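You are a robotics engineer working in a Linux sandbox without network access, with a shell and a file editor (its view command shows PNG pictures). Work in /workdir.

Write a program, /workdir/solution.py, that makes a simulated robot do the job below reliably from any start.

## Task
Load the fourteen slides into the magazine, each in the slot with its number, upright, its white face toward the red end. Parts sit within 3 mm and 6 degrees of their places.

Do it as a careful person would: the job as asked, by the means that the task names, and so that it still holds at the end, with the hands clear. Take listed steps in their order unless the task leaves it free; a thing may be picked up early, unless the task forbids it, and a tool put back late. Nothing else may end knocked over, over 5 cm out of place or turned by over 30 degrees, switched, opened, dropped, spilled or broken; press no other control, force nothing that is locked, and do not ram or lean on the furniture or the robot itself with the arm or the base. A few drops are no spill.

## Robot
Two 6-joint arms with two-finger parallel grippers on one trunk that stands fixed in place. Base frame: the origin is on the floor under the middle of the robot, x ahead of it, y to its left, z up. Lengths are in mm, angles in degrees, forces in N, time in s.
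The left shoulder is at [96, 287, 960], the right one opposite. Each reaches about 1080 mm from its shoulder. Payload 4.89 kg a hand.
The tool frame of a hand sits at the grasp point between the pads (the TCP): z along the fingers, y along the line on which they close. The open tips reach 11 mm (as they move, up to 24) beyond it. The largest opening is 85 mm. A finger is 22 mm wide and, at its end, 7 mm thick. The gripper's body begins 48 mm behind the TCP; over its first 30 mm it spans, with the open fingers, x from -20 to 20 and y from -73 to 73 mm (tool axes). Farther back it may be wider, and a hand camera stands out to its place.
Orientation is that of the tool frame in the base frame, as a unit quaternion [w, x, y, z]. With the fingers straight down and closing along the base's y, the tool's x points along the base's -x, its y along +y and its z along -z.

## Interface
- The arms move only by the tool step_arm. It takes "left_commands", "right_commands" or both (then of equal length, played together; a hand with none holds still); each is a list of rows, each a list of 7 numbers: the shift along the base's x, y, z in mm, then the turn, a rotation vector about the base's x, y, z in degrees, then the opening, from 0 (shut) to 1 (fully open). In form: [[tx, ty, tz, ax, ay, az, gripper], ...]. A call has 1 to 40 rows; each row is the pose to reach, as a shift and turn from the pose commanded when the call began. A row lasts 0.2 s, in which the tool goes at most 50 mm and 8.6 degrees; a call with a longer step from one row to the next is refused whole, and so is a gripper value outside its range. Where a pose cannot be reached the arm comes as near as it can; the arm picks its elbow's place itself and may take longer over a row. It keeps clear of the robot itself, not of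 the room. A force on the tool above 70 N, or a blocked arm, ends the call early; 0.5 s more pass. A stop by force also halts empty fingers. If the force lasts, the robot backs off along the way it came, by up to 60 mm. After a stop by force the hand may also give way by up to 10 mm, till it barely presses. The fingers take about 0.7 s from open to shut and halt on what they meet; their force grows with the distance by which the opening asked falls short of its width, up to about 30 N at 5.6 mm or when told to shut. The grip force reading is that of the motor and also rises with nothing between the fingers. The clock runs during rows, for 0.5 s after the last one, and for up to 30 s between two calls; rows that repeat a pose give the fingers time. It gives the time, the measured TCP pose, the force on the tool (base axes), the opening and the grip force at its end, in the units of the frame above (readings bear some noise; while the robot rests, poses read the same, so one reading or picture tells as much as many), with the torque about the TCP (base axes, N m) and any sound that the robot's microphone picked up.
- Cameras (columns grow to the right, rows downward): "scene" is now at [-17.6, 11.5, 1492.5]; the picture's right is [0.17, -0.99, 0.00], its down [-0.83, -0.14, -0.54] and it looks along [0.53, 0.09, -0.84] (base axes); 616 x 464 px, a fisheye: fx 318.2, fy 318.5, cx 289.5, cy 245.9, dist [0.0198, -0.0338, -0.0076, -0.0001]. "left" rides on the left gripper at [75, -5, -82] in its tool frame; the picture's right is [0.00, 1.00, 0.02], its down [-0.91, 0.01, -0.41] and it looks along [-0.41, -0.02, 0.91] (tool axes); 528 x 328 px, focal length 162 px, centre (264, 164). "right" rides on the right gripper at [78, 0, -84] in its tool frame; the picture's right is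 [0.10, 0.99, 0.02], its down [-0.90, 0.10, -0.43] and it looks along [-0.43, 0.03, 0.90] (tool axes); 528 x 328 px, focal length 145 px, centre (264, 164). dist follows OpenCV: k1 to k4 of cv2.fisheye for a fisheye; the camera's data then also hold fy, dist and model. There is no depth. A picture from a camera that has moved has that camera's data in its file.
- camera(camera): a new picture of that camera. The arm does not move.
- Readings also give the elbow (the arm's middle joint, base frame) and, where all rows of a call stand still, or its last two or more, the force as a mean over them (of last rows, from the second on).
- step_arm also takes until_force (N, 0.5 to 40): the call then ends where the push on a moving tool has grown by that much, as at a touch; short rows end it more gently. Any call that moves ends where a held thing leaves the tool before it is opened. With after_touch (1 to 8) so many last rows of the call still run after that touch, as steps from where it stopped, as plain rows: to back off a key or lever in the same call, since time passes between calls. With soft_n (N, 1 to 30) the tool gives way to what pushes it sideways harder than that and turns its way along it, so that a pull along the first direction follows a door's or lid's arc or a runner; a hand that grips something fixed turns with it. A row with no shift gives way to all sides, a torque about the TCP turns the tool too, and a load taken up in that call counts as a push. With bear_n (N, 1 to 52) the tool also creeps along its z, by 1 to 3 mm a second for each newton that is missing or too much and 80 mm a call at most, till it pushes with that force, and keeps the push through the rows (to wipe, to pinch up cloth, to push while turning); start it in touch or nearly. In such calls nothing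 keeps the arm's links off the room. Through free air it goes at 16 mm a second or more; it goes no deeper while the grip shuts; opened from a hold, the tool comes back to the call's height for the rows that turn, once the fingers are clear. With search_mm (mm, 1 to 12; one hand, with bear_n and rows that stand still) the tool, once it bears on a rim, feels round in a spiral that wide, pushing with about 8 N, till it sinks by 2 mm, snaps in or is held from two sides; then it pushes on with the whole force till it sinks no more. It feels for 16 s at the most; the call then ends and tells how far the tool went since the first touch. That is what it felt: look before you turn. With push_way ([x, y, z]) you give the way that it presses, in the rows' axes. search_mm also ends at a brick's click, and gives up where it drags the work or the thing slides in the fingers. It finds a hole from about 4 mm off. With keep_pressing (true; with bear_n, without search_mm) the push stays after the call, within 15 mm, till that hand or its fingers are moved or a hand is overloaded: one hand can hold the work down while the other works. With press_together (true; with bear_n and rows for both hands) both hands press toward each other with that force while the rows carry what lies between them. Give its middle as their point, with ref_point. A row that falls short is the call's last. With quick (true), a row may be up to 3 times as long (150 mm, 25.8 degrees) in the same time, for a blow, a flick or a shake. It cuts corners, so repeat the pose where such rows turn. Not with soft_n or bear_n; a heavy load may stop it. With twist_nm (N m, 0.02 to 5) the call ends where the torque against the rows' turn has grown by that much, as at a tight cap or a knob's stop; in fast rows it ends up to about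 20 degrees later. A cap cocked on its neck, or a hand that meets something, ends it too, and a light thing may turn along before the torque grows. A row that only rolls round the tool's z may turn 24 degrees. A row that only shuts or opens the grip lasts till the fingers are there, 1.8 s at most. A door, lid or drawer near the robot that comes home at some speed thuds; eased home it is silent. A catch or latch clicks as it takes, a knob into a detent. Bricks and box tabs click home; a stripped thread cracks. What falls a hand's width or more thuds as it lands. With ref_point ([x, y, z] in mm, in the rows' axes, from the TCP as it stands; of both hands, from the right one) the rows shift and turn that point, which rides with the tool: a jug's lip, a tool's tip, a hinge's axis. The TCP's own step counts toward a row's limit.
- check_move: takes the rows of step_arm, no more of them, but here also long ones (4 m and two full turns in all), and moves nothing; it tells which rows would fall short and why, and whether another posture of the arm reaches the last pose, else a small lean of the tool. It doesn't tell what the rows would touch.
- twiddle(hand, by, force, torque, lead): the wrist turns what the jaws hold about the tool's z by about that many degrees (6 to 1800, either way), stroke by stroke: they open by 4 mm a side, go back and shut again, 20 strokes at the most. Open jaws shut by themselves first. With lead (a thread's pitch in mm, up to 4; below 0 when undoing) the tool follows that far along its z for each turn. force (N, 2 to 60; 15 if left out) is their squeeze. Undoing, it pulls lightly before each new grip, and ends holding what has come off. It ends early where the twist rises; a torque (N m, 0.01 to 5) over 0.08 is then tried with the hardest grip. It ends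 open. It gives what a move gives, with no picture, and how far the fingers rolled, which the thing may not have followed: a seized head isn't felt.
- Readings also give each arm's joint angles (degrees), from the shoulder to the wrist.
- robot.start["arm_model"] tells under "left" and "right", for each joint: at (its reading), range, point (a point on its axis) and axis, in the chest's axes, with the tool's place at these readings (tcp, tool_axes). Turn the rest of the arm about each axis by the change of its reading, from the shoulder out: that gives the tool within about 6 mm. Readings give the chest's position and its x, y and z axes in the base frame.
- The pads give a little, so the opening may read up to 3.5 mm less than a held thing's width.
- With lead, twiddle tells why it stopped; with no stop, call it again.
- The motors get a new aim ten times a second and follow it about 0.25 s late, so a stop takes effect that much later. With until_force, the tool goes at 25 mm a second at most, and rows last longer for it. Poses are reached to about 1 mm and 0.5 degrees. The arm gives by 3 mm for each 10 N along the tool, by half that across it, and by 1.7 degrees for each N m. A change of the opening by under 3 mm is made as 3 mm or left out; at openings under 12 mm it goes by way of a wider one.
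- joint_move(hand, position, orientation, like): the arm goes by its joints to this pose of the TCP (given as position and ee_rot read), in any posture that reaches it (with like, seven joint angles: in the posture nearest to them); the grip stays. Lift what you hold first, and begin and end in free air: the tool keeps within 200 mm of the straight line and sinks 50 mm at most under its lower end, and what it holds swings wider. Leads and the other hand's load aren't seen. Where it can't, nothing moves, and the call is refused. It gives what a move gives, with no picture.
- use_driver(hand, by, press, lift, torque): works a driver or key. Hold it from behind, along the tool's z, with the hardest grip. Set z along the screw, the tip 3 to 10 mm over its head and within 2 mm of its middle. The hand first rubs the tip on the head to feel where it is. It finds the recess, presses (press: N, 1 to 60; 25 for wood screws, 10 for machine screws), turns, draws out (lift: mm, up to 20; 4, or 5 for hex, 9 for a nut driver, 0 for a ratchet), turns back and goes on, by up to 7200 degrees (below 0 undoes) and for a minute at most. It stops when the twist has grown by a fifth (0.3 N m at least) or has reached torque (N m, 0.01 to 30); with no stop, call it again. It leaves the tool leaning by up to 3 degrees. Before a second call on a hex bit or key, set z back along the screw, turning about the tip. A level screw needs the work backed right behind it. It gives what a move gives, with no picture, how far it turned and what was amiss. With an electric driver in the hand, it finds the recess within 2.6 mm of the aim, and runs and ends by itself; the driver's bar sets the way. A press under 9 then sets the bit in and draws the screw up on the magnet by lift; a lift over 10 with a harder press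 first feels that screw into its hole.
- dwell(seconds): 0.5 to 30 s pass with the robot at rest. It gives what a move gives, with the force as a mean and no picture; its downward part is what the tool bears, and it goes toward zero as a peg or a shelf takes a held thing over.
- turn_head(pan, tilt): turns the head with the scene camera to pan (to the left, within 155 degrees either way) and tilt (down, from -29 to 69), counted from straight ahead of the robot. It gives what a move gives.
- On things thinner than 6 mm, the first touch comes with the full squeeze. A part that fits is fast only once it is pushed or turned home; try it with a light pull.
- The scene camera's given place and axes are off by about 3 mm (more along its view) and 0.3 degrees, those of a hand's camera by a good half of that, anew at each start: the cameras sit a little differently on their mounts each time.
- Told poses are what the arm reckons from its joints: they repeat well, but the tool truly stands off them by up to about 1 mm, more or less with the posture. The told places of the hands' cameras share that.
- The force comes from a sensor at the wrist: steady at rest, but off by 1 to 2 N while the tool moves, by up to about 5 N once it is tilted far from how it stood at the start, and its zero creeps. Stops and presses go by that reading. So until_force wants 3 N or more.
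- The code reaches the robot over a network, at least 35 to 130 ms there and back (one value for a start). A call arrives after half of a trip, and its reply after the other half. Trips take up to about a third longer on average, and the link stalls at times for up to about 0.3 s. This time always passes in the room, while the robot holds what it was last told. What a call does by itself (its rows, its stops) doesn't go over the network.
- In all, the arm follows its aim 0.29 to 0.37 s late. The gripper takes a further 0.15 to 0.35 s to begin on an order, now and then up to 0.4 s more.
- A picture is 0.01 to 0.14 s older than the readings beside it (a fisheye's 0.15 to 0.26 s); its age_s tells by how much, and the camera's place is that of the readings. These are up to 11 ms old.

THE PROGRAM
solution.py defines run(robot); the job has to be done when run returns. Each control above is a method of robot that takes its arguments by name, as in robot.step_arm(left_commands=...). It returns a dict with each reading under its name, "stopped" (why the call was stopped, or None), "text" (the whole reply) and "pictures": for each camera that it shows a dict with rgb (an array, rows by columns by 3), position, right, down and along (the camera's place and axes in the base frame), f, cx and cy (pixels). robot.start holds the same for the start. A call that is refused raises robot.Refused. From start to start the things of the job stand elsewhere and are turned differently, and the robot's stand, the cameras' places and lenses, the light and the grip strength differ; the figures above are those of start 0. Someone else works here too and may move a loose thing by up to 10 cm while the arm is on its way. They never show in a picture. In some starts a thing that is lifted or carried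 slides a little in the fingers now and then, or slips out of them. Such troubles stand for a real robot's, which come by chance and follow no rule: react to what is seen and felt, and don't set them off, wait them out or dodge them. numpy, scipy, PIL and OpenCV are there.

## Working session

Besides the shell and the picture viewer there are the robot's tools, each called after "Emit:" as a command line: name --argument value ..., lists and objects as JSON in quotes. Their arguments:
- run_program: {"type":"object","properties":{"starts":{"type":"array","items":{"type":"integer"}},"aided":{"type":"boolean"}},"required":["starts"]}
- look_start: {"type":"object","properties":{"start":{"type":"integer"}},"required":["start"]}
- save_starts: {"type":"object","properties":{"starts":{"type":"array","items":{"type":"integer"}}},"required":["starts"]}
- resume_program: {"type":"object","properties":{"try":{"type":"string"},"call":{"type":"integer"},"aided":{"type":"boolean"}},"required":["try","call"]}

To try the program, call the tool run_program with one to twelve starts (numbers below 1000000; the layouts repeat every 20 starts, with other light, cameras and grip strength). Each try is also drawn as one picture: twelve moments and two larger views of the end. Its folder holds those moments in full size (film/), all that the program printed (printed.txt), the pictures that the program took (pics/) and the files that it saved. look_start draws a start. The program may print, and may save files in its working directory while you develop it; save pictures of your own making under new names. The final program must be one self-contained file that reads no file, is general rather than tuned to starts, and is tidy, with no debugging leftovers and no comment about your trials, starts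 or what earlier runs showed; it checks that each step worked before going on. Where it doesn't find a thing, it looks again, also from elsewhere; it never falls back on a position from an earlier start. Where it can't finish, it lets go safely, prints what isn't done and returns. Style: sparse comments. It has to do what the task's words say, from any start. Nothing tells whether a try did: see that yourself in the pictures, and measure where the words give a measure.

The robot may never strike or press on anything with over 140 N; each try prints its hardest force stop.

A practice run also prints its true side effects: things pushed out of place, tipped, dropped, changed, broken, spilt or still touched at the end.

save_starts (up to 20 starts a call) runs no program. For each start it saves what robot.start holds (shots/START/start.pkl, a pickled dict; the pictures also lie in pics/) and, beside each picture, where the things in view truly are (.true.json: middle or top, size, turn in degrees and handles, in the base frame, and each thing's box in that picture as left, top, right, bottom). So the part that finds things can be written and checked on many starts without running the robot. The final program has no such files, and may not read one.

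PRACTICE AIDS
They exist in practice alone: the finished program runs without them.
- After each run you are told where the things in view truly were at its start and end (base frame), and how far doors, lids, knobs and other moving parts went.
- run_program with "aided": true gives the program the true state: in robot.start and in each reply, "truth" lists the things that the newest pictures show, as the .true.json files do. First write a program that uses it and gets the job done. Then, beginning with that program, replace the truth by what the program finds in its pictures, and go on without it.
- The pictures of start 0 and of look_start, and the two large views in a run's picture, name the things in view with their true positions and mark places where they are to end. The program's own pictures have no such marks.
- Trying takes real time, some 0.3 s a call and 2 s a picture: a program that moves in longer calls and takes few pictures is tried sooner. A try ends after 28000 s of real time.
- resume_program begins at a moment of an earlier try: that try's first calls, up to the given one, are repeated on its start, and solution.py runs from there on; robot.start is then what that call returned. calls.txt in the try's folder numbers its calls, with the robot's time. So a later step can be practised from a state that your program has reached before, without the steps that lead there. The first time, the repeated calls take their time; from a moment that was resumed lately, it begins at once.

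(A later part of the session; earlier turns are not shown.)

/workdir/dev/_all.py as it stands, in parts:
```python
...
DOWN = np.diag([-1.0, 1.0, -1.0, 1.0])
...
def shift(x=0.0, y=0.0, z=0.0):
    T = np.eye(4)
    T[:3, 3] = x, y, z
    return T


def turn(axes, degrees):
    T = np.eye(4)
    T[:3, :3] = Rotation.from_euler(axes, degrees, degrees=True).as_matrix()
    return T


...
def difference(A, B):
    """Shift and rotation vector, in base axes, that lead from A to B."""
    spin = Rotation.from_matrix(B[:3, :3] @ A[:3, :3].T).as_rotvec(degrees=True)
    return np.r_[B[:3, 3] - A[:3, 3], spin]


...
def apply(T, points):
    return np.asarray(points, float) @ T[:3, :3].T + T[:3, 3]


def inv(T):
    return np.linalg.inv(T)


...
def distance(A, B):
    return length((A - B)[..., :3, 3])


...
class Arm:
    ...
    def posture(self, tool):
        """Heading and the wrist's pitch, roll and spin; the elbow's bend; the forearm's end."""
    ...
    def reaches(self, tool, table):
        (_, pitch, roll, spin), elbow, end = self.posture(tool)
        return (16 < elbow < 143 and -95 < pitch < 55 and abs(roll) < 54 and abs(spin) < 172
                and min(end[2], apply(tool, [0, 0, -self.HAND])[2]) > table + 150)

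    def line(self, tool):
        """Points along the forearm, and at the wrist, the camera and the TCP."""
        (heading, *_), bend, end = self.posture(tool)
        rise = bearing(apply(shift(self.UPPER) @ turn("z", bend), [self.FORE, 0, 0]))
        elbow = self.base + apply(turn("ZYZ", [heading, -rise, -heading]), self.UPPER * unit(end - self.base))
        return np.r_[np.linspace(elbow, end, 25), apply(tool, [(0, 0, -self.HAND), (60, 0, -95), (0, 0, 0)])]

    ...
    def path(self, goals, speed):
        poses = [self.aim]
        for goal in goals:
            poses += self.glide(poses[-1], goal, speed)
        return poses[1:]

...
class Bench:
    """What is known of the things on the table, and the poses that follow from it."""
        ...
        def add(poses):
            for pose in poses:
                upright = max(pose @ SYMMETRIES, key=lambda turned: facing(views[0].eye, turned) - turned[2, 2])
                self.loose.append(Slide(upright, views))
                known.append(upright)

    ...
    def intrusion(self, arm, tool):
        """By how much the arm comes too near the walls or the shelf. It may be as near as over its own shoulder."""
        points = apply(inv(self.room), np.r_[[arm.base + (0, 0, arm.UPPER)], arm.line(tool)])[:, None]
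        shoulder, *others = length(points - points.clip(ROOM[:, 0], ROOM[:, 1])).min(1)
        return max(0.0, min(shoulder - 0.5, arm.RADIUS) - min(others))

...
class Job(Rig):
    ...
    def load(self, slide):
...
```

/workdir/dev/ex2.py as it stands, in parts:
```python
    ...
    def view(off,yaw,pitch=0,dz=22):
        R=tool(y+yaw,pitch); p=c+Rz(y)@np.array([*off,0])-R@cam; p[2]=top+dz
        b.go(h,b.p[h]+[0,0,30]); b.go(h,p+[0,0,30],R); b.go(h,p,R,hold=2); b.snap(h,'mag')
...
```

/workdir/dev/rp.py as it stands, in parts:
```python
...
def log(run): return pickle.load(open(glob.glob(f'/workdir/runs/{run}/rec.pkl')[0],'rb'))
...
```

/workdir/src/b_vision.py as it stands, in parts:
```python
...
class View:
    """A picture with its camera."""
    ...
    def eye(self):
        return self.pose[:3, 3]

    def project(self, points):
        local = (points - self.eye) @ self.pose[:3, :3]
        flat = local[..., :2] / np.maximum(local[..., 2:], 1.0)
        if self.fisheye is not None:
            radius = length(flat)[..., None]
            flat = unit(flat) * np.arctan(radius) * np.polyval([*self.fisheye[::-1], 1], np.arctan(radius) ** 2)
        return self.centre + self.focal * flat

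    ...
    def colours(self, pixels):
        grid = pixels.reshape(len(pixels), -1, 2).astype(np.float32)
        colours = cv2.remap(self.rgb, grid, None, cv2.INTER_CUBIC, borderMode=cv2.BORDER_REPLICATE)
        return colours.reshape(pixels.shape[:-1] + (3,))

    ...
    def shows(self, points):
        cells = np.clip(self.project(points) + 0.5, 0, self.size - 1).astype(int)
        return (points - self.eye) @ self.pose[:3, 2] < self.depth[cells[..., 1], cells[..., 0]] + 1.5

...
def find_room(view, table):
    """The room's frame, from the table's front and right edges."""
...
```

```bash
cd /workdir/dev; cat > chk.py <<'E'
import numpy as np
ORDER=[9,2,14,6,11,4,13,7,12,1,5,3,10,8]
def chk(name,mag,pts,skip=()):
    x,y,yaw=mag; a=np.radians(yaw); P=np.array(pts.split(),float).reshape(-1,2); n=np.array([k for k in ORDER if k not in skip])
    want=np.c_[x+(n-7.5)*12*np.cos(a),y+(n-7.5)*12*np.sin(a)]
    print(name,len(P),'worst mm %.1f'%np.linalg.norm(P-want,axis=1).max())
E
python3 - <<'E'
from chk import *
chk(10,(656,16,33),'671 26 601 -20 721 59 642 6 691 39 621 -7 712 52 651 13 701 46 591 -27 631 0 611 -14 682 32 661 19')
chk(11,(685,136,137),'671 148 733 90 628 189 698 123 655 164 716 107 636 180 690 132 645 172 707 116 724 99 663 155 680 139',[1])
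chk(12,(703,172,-158),'686 166 764 198 631 142 720 179 664 156 742 189 642 147 708 175 653 151 775 202 731 184 752 193 676 161 697 171')
chk(13,(587,152,2),'605 153 521 149 665 155 569 151 629 153 545 151 653 154 581 152 641 154 509 150 557 151 533 151 617 153 593 153')
chk(14,(604,101,56),'614 116 567 47 649 165 595 86 628 135 581 66 641 156 600 96 634 146 560 37 587 77 574 57 621 126 608 107')
import glob,cv2
f=sorted(glob.glob('/workdir/runs/028_start11/pics/*.png')); print(len(f),[x.split('/')[-1] for x in f[-34:]])
E
ls ../runs/028_start11/film
```

```text
10 14 worst mm 1.1
11 13 worst mm 1.5
12 14 worst mm 1.3
13 14 worst mm 0.9
14 14 worst mm 1.5
176 ['402_right.png', '406_right.png', '410_right.png', '411_right.png', '414_right.png', '418_right.png', '420_right.png', '422_right.png', '424_right.png', '426_right.png', '428_right.png', '430_right.png', '435_right.png', '438_right.png', '439_right.png', '442_right.png', '446_right.png', '449_left.png', '452_left.png', '454_left.png', '457_left.png', '460_left.png', '463_left.png', '466_left.png', '469_left.png', '473_left.png', '476_left.png', '479_left.png', '482_left.png', '485_left.png', '488_left.png', '491_left.png', '494_left.png', '497_left.png']
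00_0s.png
01_29s.png
02_51s.png
03_91s.png
04_137s.png
05_173s.png
06_253s.png
07_315s.png
08_437s.png
09_606s.png
10_673s.png
11_782s.png
```

View /workdir/runs/028_start11/film.png

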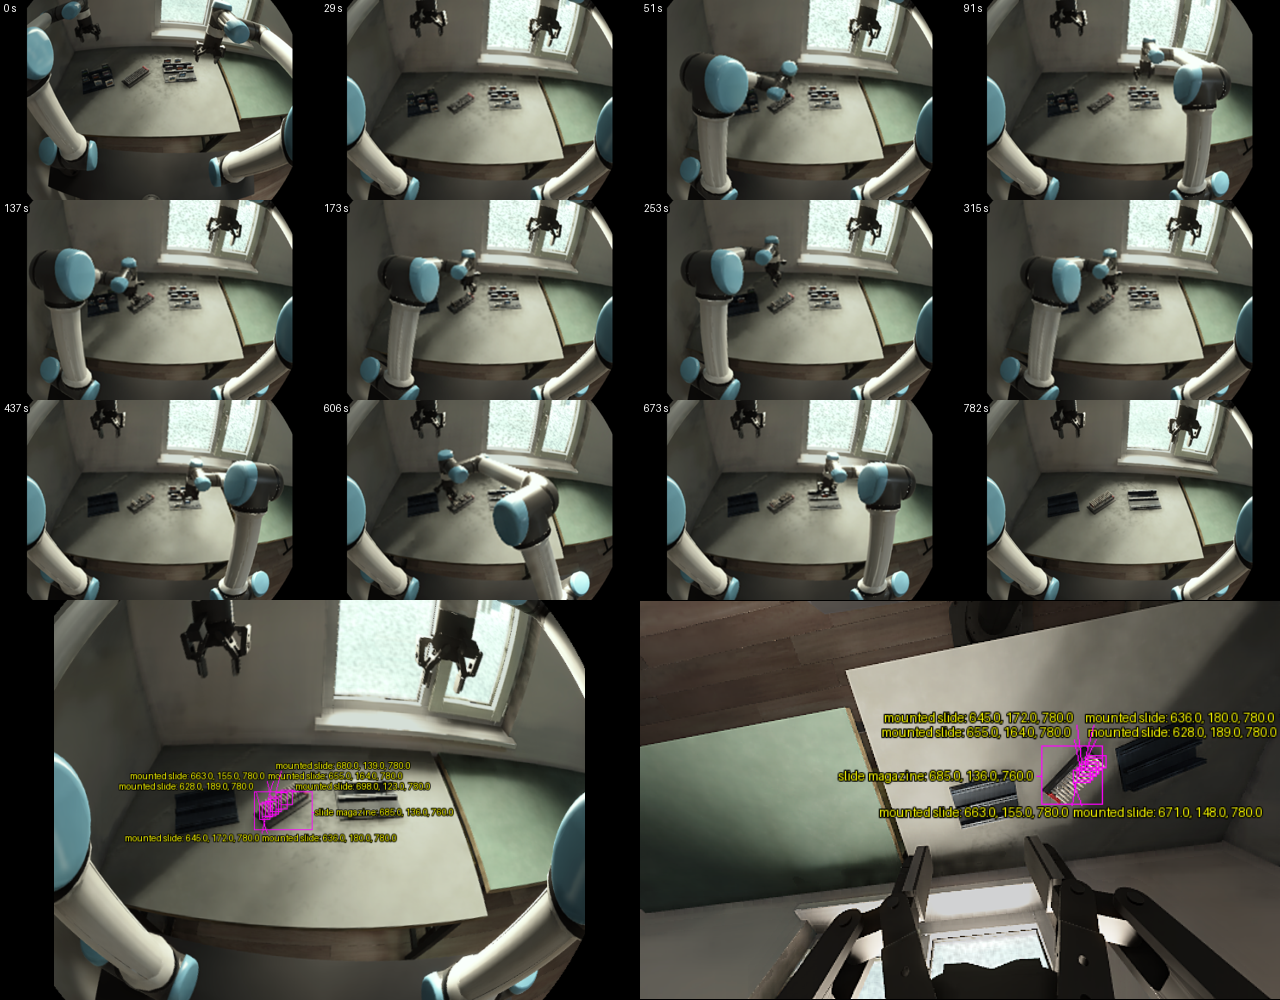

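```bash
cd /workdir/dev; cat > ends.py <<'E'
import sys,glob,cv2,numpy as np
rows=[]
for r in sys.argv[1:]:
    f=sorted(glob.glob(f'/workdir/runs/{r}/pics/*.png'),key=lambda x:int(x.split('/')[-1].split('_')[0]))
    ims=[]
    for k in (-15,-14):
        im=cv2.imread(f[k]); im=im[20:240,164:364] if k==-14 else im[0:220,164:364]
        im=(255*(im/np.percentile(im,99.5)).clip(0,1)**.7).astype(np.uint8); im=cv2.resize(im,None,fx=1.5,fy=1.5,interpolation=cv2.INTER_CUBIC)
        cv2.putText(im,r,(3,14),0,.5,(0,255,255),1); ims.append(im)
    rows.append(np.vstack(ims))
cv2.imwrite('/workdir/m1.png',np.hstack(rows))
E
python3 ends.py 028_start1{0,1,2,3,4}
```

```text
(no output)
```

View /workdir/m1.png

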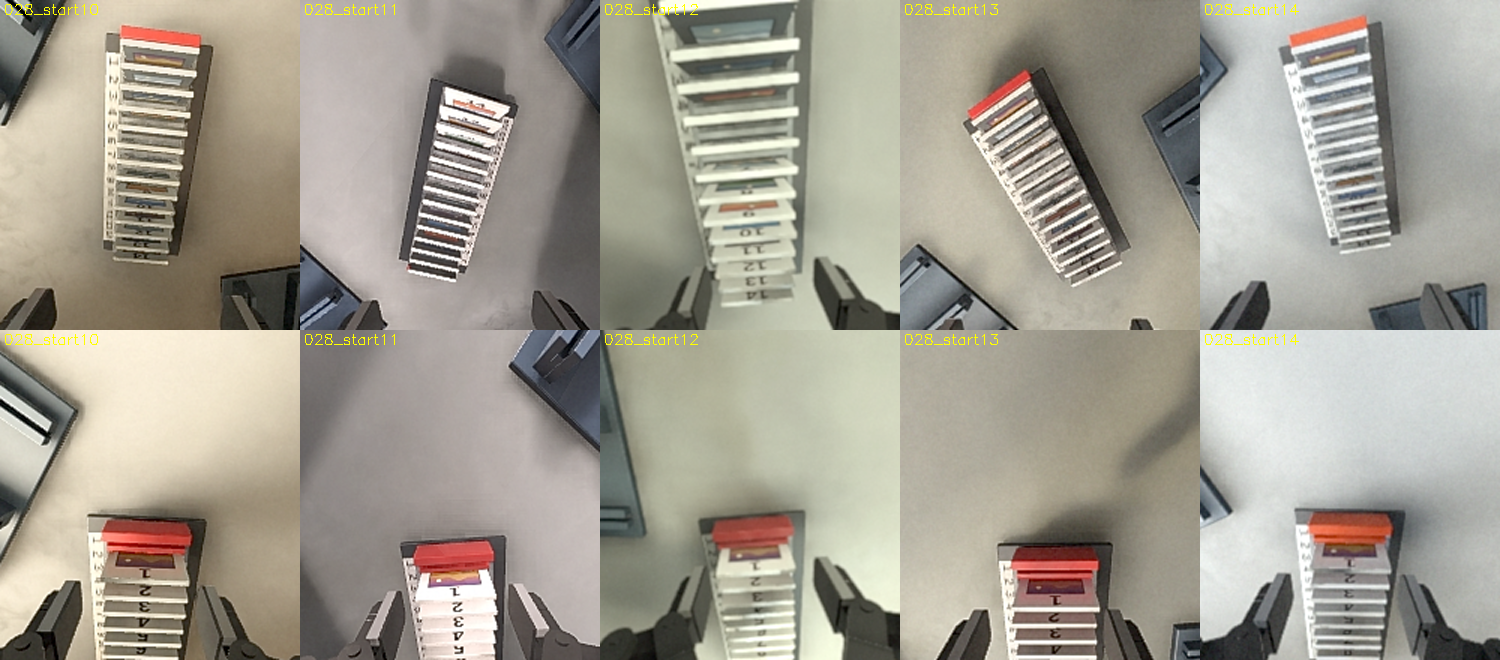

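Emit:
run_program --starts '[15,16,17,18,19]' --aided false

```text
start 15: the program ran to its end; ended at 751 s after 453 calls; force stops 0; side effects: none; picture: runs/029_start15/film.png
truly, at the start (base frame, mm): slide magazine middle [557.0, -7.0, 762.0], turned 177.0 degrees; mounted slide middle [599.0, 282.0, 779.0], turned 123.0 degrees; mounted slide middle [660.0, 224.0, 780.0], turned 128.0 degrees; mounted slide middle [614.0, 386.0, 792.0], turned 128.0 degrees; mounted slide middle [666.0, 427.0, 804.0], turned 128.0 degrees; mounted slide middle [711.0, 264.0, 792.0], turned 128.0 degrees; mounted slide middle [663.0, 325.0, 792.0], turned 128.0 degrees; mounted slide middle [762.0, 304.0, 804.0], turned 128.0 degrees; mounted slide middle [577.0, -115.0, 779.0], turned 98.0 degrees; mounted slide middle [679.0, -266.0, 792.0], turned -82.0 degrees; mounted slide middle [656.0, -111.0, 792.0], turned -81.0 degrees; mounted slide middle [668.0, -189.0, 792.0], turned 98.0 degrees; mounted slide middle [587.0, -187.0, 779.0], turned -80.0 degrees; mounted slide middle [721.0, -102.0, 804.0], turned 98.0 degrees; mounted slide middle [732.0, -179.0, 804.0], turned 98.0 degrees; sorting stand middle [668.0, -189.0, 767.0], turned -82.0 degrees
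truly, at the end (base frame, mm): slide magazine middle [557.0, -7.0, 762.0], turned 177.0 degrees; mounted slide middle [539.0, -6.0, 781.0], turned 87.0 degrees; mounted slide middle [623.0, -11.0, 781.0], turned 87.0 degrees; mounted slide middle [480.0, -2.0, 781.0], turned 87.0 degrees; mounted slide middle [575.0, -7.0, 781.0], turned 87.0 degrees; mounted slide middle [515.0, -4.0, 781.0], turned 87.0 degrees; mounted slide middle [599.0, -10.0, 781.0], turned 87.0 degrees; mounted slide middle [492.0, -3.0, 781.0], turned 87.0 degrees; mounted slide middle [563.0, -8.0, 781.0], turned 87.0 degrees; mounted slide middle [503.0, -4.0, 781.0], turned 87.0 degrees; mounted slide middle [635.0, -11.0, 781.0], turned 87.0 degrees; mounted slide middle [587.0, -9.0, 781.0], turned 87.0 degrees; mounted slide middle [611.0, -10.0, 781.0], turned 87.0 degrees; mounted slide middle [527.0, -5.0, 781.0], turned 87.0 degrees
All slides are in their slots.

start 16: the program ran to its end; ended at 925 s after 503 calls; force stops 0; side effects: none; picture: runs/029_start16/film.png
truly, at the start (base frame, mm): slide magazine middle [718.0, 81.0, 752.0], turned -171.0 degrees; mounted slide middle [746.0, -322.0, 783.0], turned -80.0 degrees; mounted slide middle [900.0, 352.0, 795.0], turned 87.0 degrees; mounted slide middle [891.0, 196.0, 795.0], turned 87.0 degrees; mounted slide middle [749.0, 283.0, 770.0], turned 88.0 degrees; mounted slide middle [835.0, 356.0, 783.0], turned 87.0 degrees; mounted slide middle [831.0, 278.0, 783.0], turned 87.0 degrees; mounted slide middle [826.0, 200.0, 783.0], turned 87.0 degrees; mounted slide middle [797.0, -234.0, 795.0], turned 100.0 degrees; mounted slide middle [745.0, 199.0, 770.0], turned 80.0 degrees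; mounted slide middle [784.0, -157.0, 795.0], turned 100.0 degrees; mounted slide middle [720.0, -168.0, 783.0], turned -80.0 degrees; mounted slide middle [686.0, -257.0, 770.0], turned 93.0 degrees; mounted slide middle [642.0, -194.0, 770.0], turned 100.0 degrees; mounted slide middle [733.0, -245.0, 783.0], turned -80.0 degrees; sorting stand middle [831.0, 278.0, 758.0], turned -93.0 degrees
truly, at the end (base frame, mm): slide magazine middle [718.0, 81.0, 752.0], turned -171.0 degrees; mounted slide middle [700.0, 78.0, 772.0], turned 99.0 degrees; mounted slide middle [640.0, 69.0, 772.0], turned 98.0 degrees; mounted slide middle [736.0, 84.0, 772.0], turned 98.0 degrees; mounted slide middle [677.0, 74.0, 772.0], turned 99.0 degrees; mounted slide middle [759.0, 87.0, 772.0], turned 98.0 degrees; mounted slide middle [653.0, 72.0, 772.0], turned 99.0 degrees; mounted slide middle [724.0, 82.0, 772.0], turned 99.0 degrees; mounted slide middle [665.0, 72.0, 772.0], turned 99.0 degrees; mounted slide middle [747.0, 86.0, 772.0], turned 98.0 degrees; mounted slide middle [771.0, 88.0, 772.0], turned 98.0 degrees; mounted slide middle [688.0, 76.0, 772.0], turned 98.0 degrees; mounted slide middle [712.0, 81.0, 772.0], turned 98.0 degrees
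Setback: the slide slipped out of the left hand
All slides are in their slots.

start 17: the program ran to its end; ended at 4081 s after 2042 calls; force stops 0; side effects: none; picture: runs/029_start17/film.png
truly, at the start (base frame, mm): slide magazine middle [680.0, 346.0, 761.0], turned -134.0 degrees; mounted slide middle [682.0, 585.0, 791.0], turned 84.0 degrees; mounted slide middle [617.0, 591.0, 779.0], turned 84.0 degrees; mounted slide middle [698.0, 740.0, 791.0], turned 84.0 degrees; mounted slide middle [690.0, 662.0, 791.0], turned 84.0 degrees; mounted slide middle [636.0, 667.0, 778.0], turned 86.0 degrees; mounted slide middle [763.0, 733.0, 803.0], turned 84.0 degrees; mounted slide middle [747.0, 578.0, 803.0], turned 84.0 degrees; mounted slide middle [738.0, 66.0, 791.0], turned 91.0 degrees; mounted slide middle [686.0, 65.0, 778.0], turned 87.0 degrees; mounted slide middle [689.0, 155.0, 778.0], turned -101.0 degrees; mounted slide middle [803.0, 67.0, 803.0], turned 91.0 degrees; mounted slide middle [802.0, 145.0, 803.0], turned 91.0 degrees; mounted slide middle [737.0, 144.0, 791.0], turned -89.0 degrees; mounted slide middle [739.0, -12.0, 791.0], turned 91.0 degrees; sorting stand middle [738.0, 66.0, 766.0], turned -89.0 degrees
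truly, at the end (base frame, mm): slide magazine middle [680.0, 346.0, 761.0], turned -134.0 degrees; mounted slide middle [667.0, 333.0, 780.0], turned 135.0 degrees; mounted slide middle [698.0, 740.0, 791.0], turned 84.0 degrees; mounted slide middle [692.0, 359.0, 780.0], turned 135.0 degrees; mounted slide middle [650.0, 316.0, 780.0], turned 136.0 degrees; mounted slide middle [763.0, 733.0, 803.0], turned 84.0 degrees; mounted slide middle [634.0, 298.0, 780.0], turned 136.0 degrees; mounted slide middle [684.0, 350.0, 780.0], turned 136.0 degrees; mounted slide middle [642.0, 307.0, 780.0], turned 136.0 degrees; mounted slide middle [734.0, 401.0, 780.0], turned 136.0 degrees; mounted slide middle [701.0, 367.0, 780.0], turned 135.0 degrees; mounted slide middle [718.0, 384.0, 780.0], turned 136.0 degrees; mounted slide middle [658.0, 325.0, 780.0], turned 136.0 degrees; mounted slide middle [676.0, 341.0, 780.0], turned 136.0 degrees
Setback: the right camera does not show the magazine
Setback: the left hand did not get hold of the slide
Setback: a slide cannot be gripped where it lies
Setback: a slide cannot be gripped where it lies
Setback: the slide slipped out of the right hand
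Setback: the slide slipped out of the left hand
Setback: a slide's number cannot be read
Setback: the right hand did not get hold of the slide
Setback: the slide slipped out of the right hand
Setback: the slide slipped out of the right hand
Setback: a slide cannot be gripped where it lies
Setback: a slide cannot be gripped where it lies
Setback: a slide cannot be gripped where it lies
Setback: a slide cannot be gripped where it lies
Setback: a slide cannot be gripped where it lies
Setback: a slide cannot be gripped where it lies
Setback: a slide cannot be gripped where it lies
Setback: a slide cannot be gripped where it lies
Not done: slides [4, 14] are not in their slots.

start 18: the program ran to its end; ended at 1017 s after 558 calls; force stops 0; side effects: none; picture: runs/029_start18/film.png
truly, at the start (base frame, mm): slide magazine middle [651.0, -7.0, 764.0], turned 152.0 degrees; mounted slide middle [802.0, 205.0, 807.0], turned -88.0 degrees; mounted slide middle [649.0, -223.0, 782.0], turned -126.0 degrees; mounted slide middle [737.0, 204.0, 795.0], turned 92.0 degrees; mounted slide middle [689.0, -319.0, 795.0], turned -118.0 degrees; mounted slide middle [703.0, -150.0, 783.0], turned -118.0 degrees; mounted slide middle [782.0, -279.0, 807.0], turned 62.0 degrees; mounted slide middle [684.0, 196.0, 782.0], turned 88.0 degrees; mounted slide middle [682.0, 269.0, 782.0], turned 87.0 degrees; mounted slide middle [732.0, 359.0, 795.0], turned -88.0 degrees; mounted slide middle [760.0, -180.0, 795.0], turned 63.0 degrees; mounted slide middle [818.0, -210.0, 807.0], turned -117.0 degrees; mounted slide middle [797.0, 361.0, 807.0], turned 92.0 degrees; mounted slide middle [724.0, -249.0, 795.0], turned -118.0 degrees; mounted slide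 middle [735.0, 282.0, 795.0], turned -88.0 degrees; sorting stand middle [724.0, -249.0, 770.0], turned -117.0 degrees
truly, at the end (base frame, mm): slide magazine middle [651.0, -7.0, 764.0], turned 152.0 degrees; mounted slide middle [635.0, 2.0, 784.0], turned 62.0 degrees; mounted slide middle [709.0, -39.0, 784.0], turned 62.0 degrees; mounted slide middle [582.0, 30.0, 784.0], turned 62.0 degrees; mounted slide middle [667.0, -16.0, 784.0], turned 62.0 degrees; mounted slide middle [613.0, 12.0, 784.0], turned 62.0 degrees; mounted slide middle [688.0, -27.0, 784.0], turned 62.0 degrees; mounted slide middle [592.0, 24.0, 784.0], turned 62.0 degrees; mounted slide middle [656.0, -10.0, 784.0], turned 62.0 degrees; mounted slide middle [603.0, 18.0, 784.0], turned 62.0 degrees; mounted slide middle [720.0, -44.0, 784.0], turned 62.0 degrees; mounted slide middle [677.0, -21.0, 784.0], turned 62.0 degrees; mounted slide middle [698.0, -33.0, 784.0], turned 62.0 degrees; mounted slide middle [625.0, 7.0, 784.0], turned 62.0 degrees; mounted slide middle [645.0, -5.0, 784.0], turned 62.0 degrees
Setback: the slide slipped out of the right hand
Setback: the slide does not go into slot 12
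All slides are in their slots.

start 19: the program ran to its end; ended at 764 s after 446 calls; force stops 0; side effects: none; picture: runs/029_start19/film.png
truly, at the start (base frame, mm): slide magazine middle [640.0, 114.0, 756.0], turned 178.0 degrees; mounted slide middle [710.0, 334.0, 787.0], turned -87.0 degrees; mounted slide middle [724.0, -99.0, 774.0], turned -99.0 degrees; mounted slide middle [637.0, 269.0, 774.0], turned -84.0 degrees; mounted slide middle [714.0, 256.0, 787.0], turned 93.0 degrees; mounted slide middle [771.0, 416.0, 799.0], turned -87.0 degrees; mounted slide middle [776.0, -101.0, 787.0], turned 86.0 degrees; mounted slide middle [770.0, -178.0, 787.0], turned 86.0 degrees; mounted slide middle [692.0, -166.0, 774.0], turned -91.0 degrees; mounted slide middle [779.0, 260.0, 799.0], turned -87.0 degrees; mounted slide middle [667.0, 325.0, 774.0], turned 108.0 degrees; mounted slide middle [764.0, -256.0, 787.0], turned 86.0 degrees; mounted slide middle [706.0, 412.0, 787.0], turned 93.0 degrees; mounted slide middle [835.0, -183.0, 799.0], turned -94.0 degrees; mounted slide middle [841.0, -106.0, 799.0], turned -94.0 degrees; sorting stand middle [710.0, 334.0, 762.0], turned -87.0 degrees
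truly, at the end (base frame, mm): slide magazine middle [640.0, 114.0, 756.0], turned 178.0 degrees; mounted slide middle [621.0, 114.0, 776.0], turned 88.0 degrees; mounted slide middle [706.0, 111.0, 776.0], turned 88.0 degrees; mounted slide middle [562.0, 118.0, 776.0], turned 88.0 degrees; mounted slide middle [658.0, 114.0, 776.0], turned 88.0 degrees; mounted slide middle [598.0, 115.0, 776.0], turned 88.0 degrees; mounted slide middle [682.0, 112.0, 776.0], turned 88.0 degrees; mounted slide middle [574.0, 117.0, 776.0], turned 88.0 degrees; mounted slide middle [645.0, 113.0, 776.0], turned 88.0 degrees; mounted slide middle [585.0, 117.0, 776.0], turned 88.0 degrees; mounted slide middle [717.0, 110.0, 776.0], turned 88.0 degrees; mounted slide middle [670.0, 113.0, 776.0], turned 88.0 degrees; mounted slide middle [694.0, 112.0, 776.0], turned 88.0 degrees; mounted slide middle [610.0, 115.0, 776.0], turned 88.0 degrees; mounted slide middle [634.0, 114.0, 776.0], turned 88.0 degrees
All slides are in their slots.
```

View /workdir/runs/029_start17/film.png

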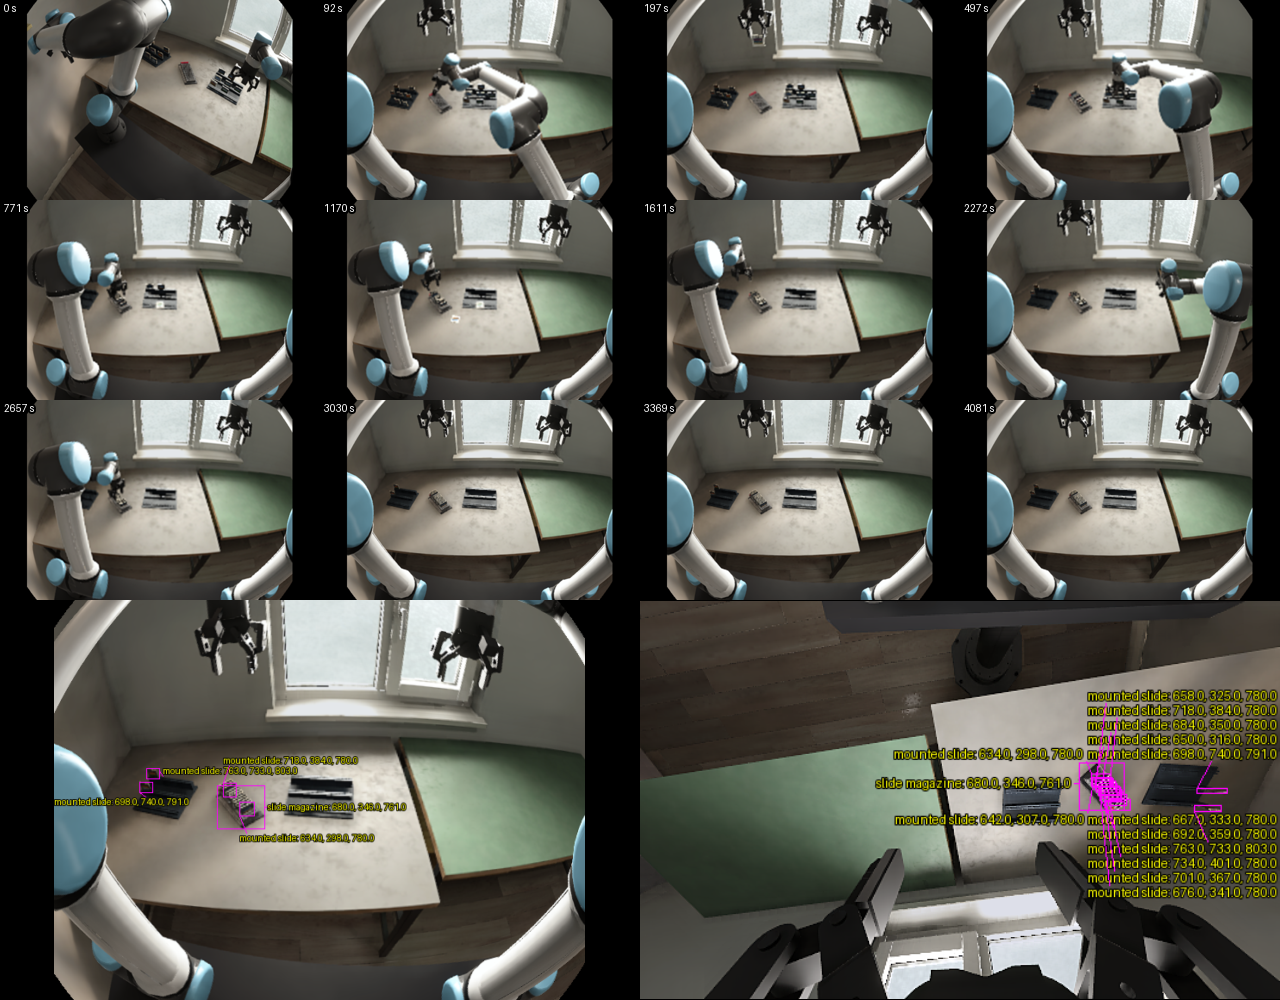

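```bash
cd /workdir/dev; python3 - <<'E'
from chk import *
chk(15,(557,-7,177),'539 -6 623 -11 480 -2 575 -7 515 -4 599 -10 492 -3 563 -8 503 -4 635 -11 587 -9 611 -10 527 -5',[8])
chk(16,(718,81,-171),'700 78 640 69 736 84 677 74 759 87 653 72 724 82 665 72 747 86 771 88 688 76 712 81',[1,2])
chk(18,(651,-7,152),'635 2 709 -39 582 30 667 -16 613 12 688 -27 592 24 656 -10 603 18 720 -44 677 -21 698 -33 625 7 645 -5')
chk(19,(640,114,178),'621 114 706 111 562 118 658 114 598 115 682 112 574 117 645 113 585 117 717 110 670 113 694 112 610 115 634 114')
E
ls ../runs/029_start17/pics/*scene.png | head; cat ../runs/029_start17/pics/00[12]_scene.json
```

```text
15 13 worst mm 1.3
16 12 worst mm 1.5
18 14 worst mm 1.2
19 14 worst mm 1.6
../runs/029_start17/pics/000_scene.png
../runs/029_start17/pics/002_scene.png
../runs/029_start17/pics/007_scene.png
../runs/029_start17/pics/017_scene.png
../runs/029_start17/pics/036_scene.png
../runs/029_start17/pics/043_scene.png
../runs/029_start17/pics/051_scene.png
../runs/029_start17/pics/1018_scene.png
../runs/029_start17/pics/1404_scene.png
../runs/029_start17/pics/1583_scene.png
{"position": [-5.7, 6.8, 1507.7], "right": [0.0855, -0.9963, 0.0], "down": [-0.7159, -0.0614, -0.6955], "along": [0.6929, 0.0595, -0.7186], "f": 355.7, "cx": 303.7, "cy": 232.4, "fy": 356.1, "dist": [-0.0145, -0.0401, -0.0036, 0.0007], "model": "fisheye", "age_s": 0.205}
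```

```bash
cd /workdir/dev; cat > t62.py <<'E'
from rp import *
import json
def pic(run,name):
    p=json.load(open(f'/workdir/runs/{run}/pics/{name}.json')); p['rgb']=cv2.imread(f'/workdir/runs/{run}/pics/{name}.png')[...,::-1]; return p
if __name__=='__main__':
    start=log('024_start108')[0][2]; arms=[Arm(n,start) for n in ('left','right')]; print(arms[0].base)
    b=Bench(arms); b.table=744.5
    for run in ['029_start17']+['028_start1%d'%k for k in range(5)]+['029_start1%d'%k for k in (5,6,8,9)]:
        r=find_room(View(pic(run,'002_scene')),b.table); print(run,difference(np.eye(4),r))
    b.room=find_room(View(pic('029_start17','002_scene')),b.table)
    a=arms[0]
    for p in [(698,740,791),(763,733,803),(690,662,791),(636,667,778),(747,578,803)]:
        s=shift(*p)@turn('z',-6)@DOWN
        print(p,apply(inv(b.room),p))
        for h in (0,60,100):
            t=shift(z=36.5+h)@s
            L=apply(inv(b.room),a.line(t))
            print('  ',h,a.reaches(t,b.table),round(b.intrusion(a,t),1),a.posture(t)[0],round(a.posture(t)[1]),'elbow',L[0],'end',L[24])
    print('shoulder',apply(inv(b.room),a.base))
E
python3 t62.py
```

```text
[ 60.  420.1 960.1]
029_start17 [ 386.61 -613.77  744.5     0.      0.      5.5 ]
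028_start10 [ 186.67 -578.85  744.5     0.      0.     -6.5 ]
028_start11 [ 294.52 -537.32  744.5     0.      0.      3.  ]
028_start12 [ 392.52 -509.86  744.5     0.      0.      4.  ]
028_start13 [ 312.11 -537.17  744.5     0.      0.      4.5 ]
028_start14 [ 305.68 -542.35  744.5     0.      0.      3.5 ]
029_start15 [ 190.49 -595.19  744.5     0.      0.     -1.5 ]
029_start16 [ 271.8  -561.49  744.5     0.      0.     -6.  ]
029_start18 [ 267.77 -588.76  744.5     0.      0.     -1.  ]
029_start19 [ 303.95 -565.37  744.5     0.      0.      0.5 ]
(698, 740, 791) [ 439.71 1317.69   46.5 ]
   0 True 0.0 [ 37.45   0.     0.   -43.45] 83 elbow [   6.23 1205.26  540.72] end [ 283.95 1378.47  325.  ]
   60 True 0.0 [ 37.45   0.     0.   -43.45] 80 elbow [ -13.95 1192.67  559.35] end [ 283.95 1378.47  385.  ]
   100 True 0.0 [ 37.45   0.     0.   -43.45] 78 elbow [ -25.47 1185.49  568.82] end [ 283.95 1378.47  425.  ]
(763, 733, 803) [ 503.74 1304.5    58.5 ]
   0 True 0.0 [ 34.02   0.     0.   -40.02] 70 elbow [  42.99 1206.61  510.38] end [ 351.89 1374.48  337.  ]
   60 True 0.0 [ 34.02   0.     0.   -40.02] 67 elbow [  27.25 1198.05  527.92] end [ 351.89 1374.48  397.  ]
   100 True 0.0 [ 34.02   0.     0.   -40.02] 64 elbow [  18.76 1193.44  536.56] end [ 351.89 1374.48  437.  ]
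(690, 662, 791) [ 424.27 1240.82   46.5 ]
   0 True 0.0 [ 32.46   0.     0.   -38.46] 91 elbow [  -4.84 1172.91  560.64] end [ 274.39 1314.92  325.  ]
   60 True 0.0 [ 32.46   0.     0.   -38.46] 88 elbow [ -29.32 1160.46  578.82] end [ 274.39 1314.92  385.  ]
   100 True 0.0 [ 32.46   0.     0.   -38.46] 86 elbow [ -43.39 1153.3   587.95] end [ 274.39 1314.92  425.  ]
(636, 667, 778) [ 371.   1250.97   33.5 ]
   0 True 0.0 [ 35.55   0.     0.   -41.55] 101 elbow [ -32.6  1172.3   577.12] end [ 217.34 1316.89  312.  ]
   60 True 0.0 [ 35.55   0.     0.   -41.55] 98 elbow [ -61.33 1155.68  595.64] end [ 217.34 1316.89  372.  ]
   100 True 0.0 [ 35.55   0.     0.   -41.55] 96 elbow [ -78.12 1145.97  604.75] end [ 217.34 1316.89  412.  ]
(747, 578, 803) [ 472.96 1151.74   58.5 ]
   0 True 0.0 [ 23.9   0.    0.  -29.9] 85 elbow [  23.3  1143.36  549.65] end [ 335.77 1247.32  337.  ]
   60 True 0.0 [ 23.9   0.    0.  -29.9] 82 elbow [   0.66 1135.83  567.11] end [ 335.77 1247.32  397.  ]
   100 True 0.0 [ 23.9   0.    0.  -29.9] 79 elbow [ -12.07 1131.6   575.86] end [ 335.77 1247.32  437.  ]
shoulder [-226.01 1060.42  215.6 ]
```

View /workdir/runs/029_start17/pics/000_scene.png

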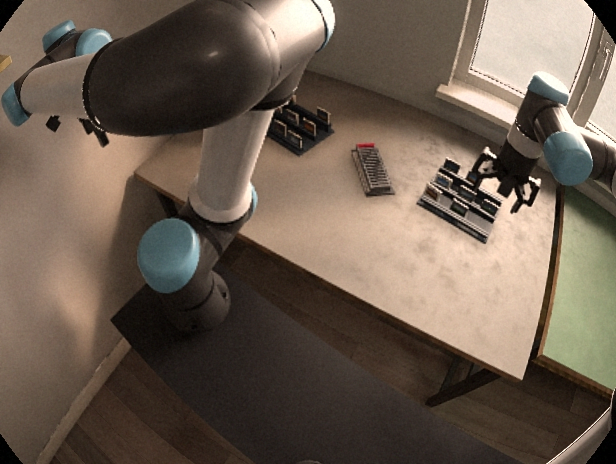

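```bash
cd /workdir/dev; cat > t63.py <<'E'
from t62 import *
def room2(view, table):
    def contrast(line, frame):
        points = apply(frame, line)
        light = np.log(view.colours(view.project(points)).mean(-1).clip(0) + 10)
        return (np.diff(light)[:, 0].clip(-0.5, 0.5) * view.shows(points).all(1)).sum()
    F=[turn("z", yaw / 2) @ shift(x, 0, table) for yaw in range(-50, 51) for x in range(120, 600, 3)]
    c=np.array([contrast(np.mgrid[-3:4:6, -450:451:10, :1].T[0],f) for f in F]); front=F[c.argmax()]
    far=np.array([distance(f,front)>30 for f in F])
    ys=np.arange(100,950,2); d=np.array([contrast(np.mgrid[10:600:10, -3:4:6, :1].T[0].swapaxes(0, 1),front@shift(y=-y)) for y in ys])
    y=ys[d.argmax()]; o=abs(ys-y)>30
    return front@shift(y=-y),(c.max(),c[far].max(),d.max(),d[o].max(),ys[o][d[o].argmax()]-y)
seen=set()
for r in sorted(glob.glob('/workdir/runs/*'),reverse=True):
    s=int(r.split('start')[1]); run=r.split('/')[-1]
    if s in seen or not os.path.exists(r+'/pics/002_scene.png') or int(run[:3])<14: continue
    seen.add(s); v=View(pic(run,'002_scene')); a=find_room(v,740.); b,c=room2(v,740.)
    if distance(a,b)>5 or c[1]>.6*c[0] or c[3]>.6*c[2]: print(s,difference(np.eye(4),b)[[0,1,5]],'moved %.0f'%distance(a,b),np.round(c,1))
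print(len(seen))
E
python3 t63.py
```

```text
17 [ 359.04 -317.05    5.5 ] moved 302 [ 40.9   8.4  29.5   4.6 302. ]
11 [ 295.63 -539.27    3.  ] moved 7 [  43.     8.    29.5    2.4 -454. ]
105 [ 254.03 -457.64    1.  ] moved 5 [ 38.6  10.   29.5   5.8 294. ]
100 [ 524.31 -503.86    7.  ] moved 7 [  45.5   14.6   29.5    4.9 -378. ]
80 [ 523.83 -499.89    7.  ] moved 6 [  45.5   19.3   29.5    5.3 -304. ]
62 [ 209.58 -546.6    -5.5 ] moved 6 [ 45.5   8.4  29.5   6.5 270. ]
67 [ 236.53 -552.      1.5 ] moved 8 [ 39.3  10.7  29.5   6.2 326. ]
43 [ 408. -546.    0.] moved 7 [ 42.9  13.2  29.5   4.9 358. ]
60 [ 515.78 -498.82    6.5 ] moved 8 [  45.3   16.7   29.5    4.  -382. ]
42 [ 205.42 -542.44   -6.  ] moved 7 [ 45.5  10.2  29.5   5.9 246. ]
34
```

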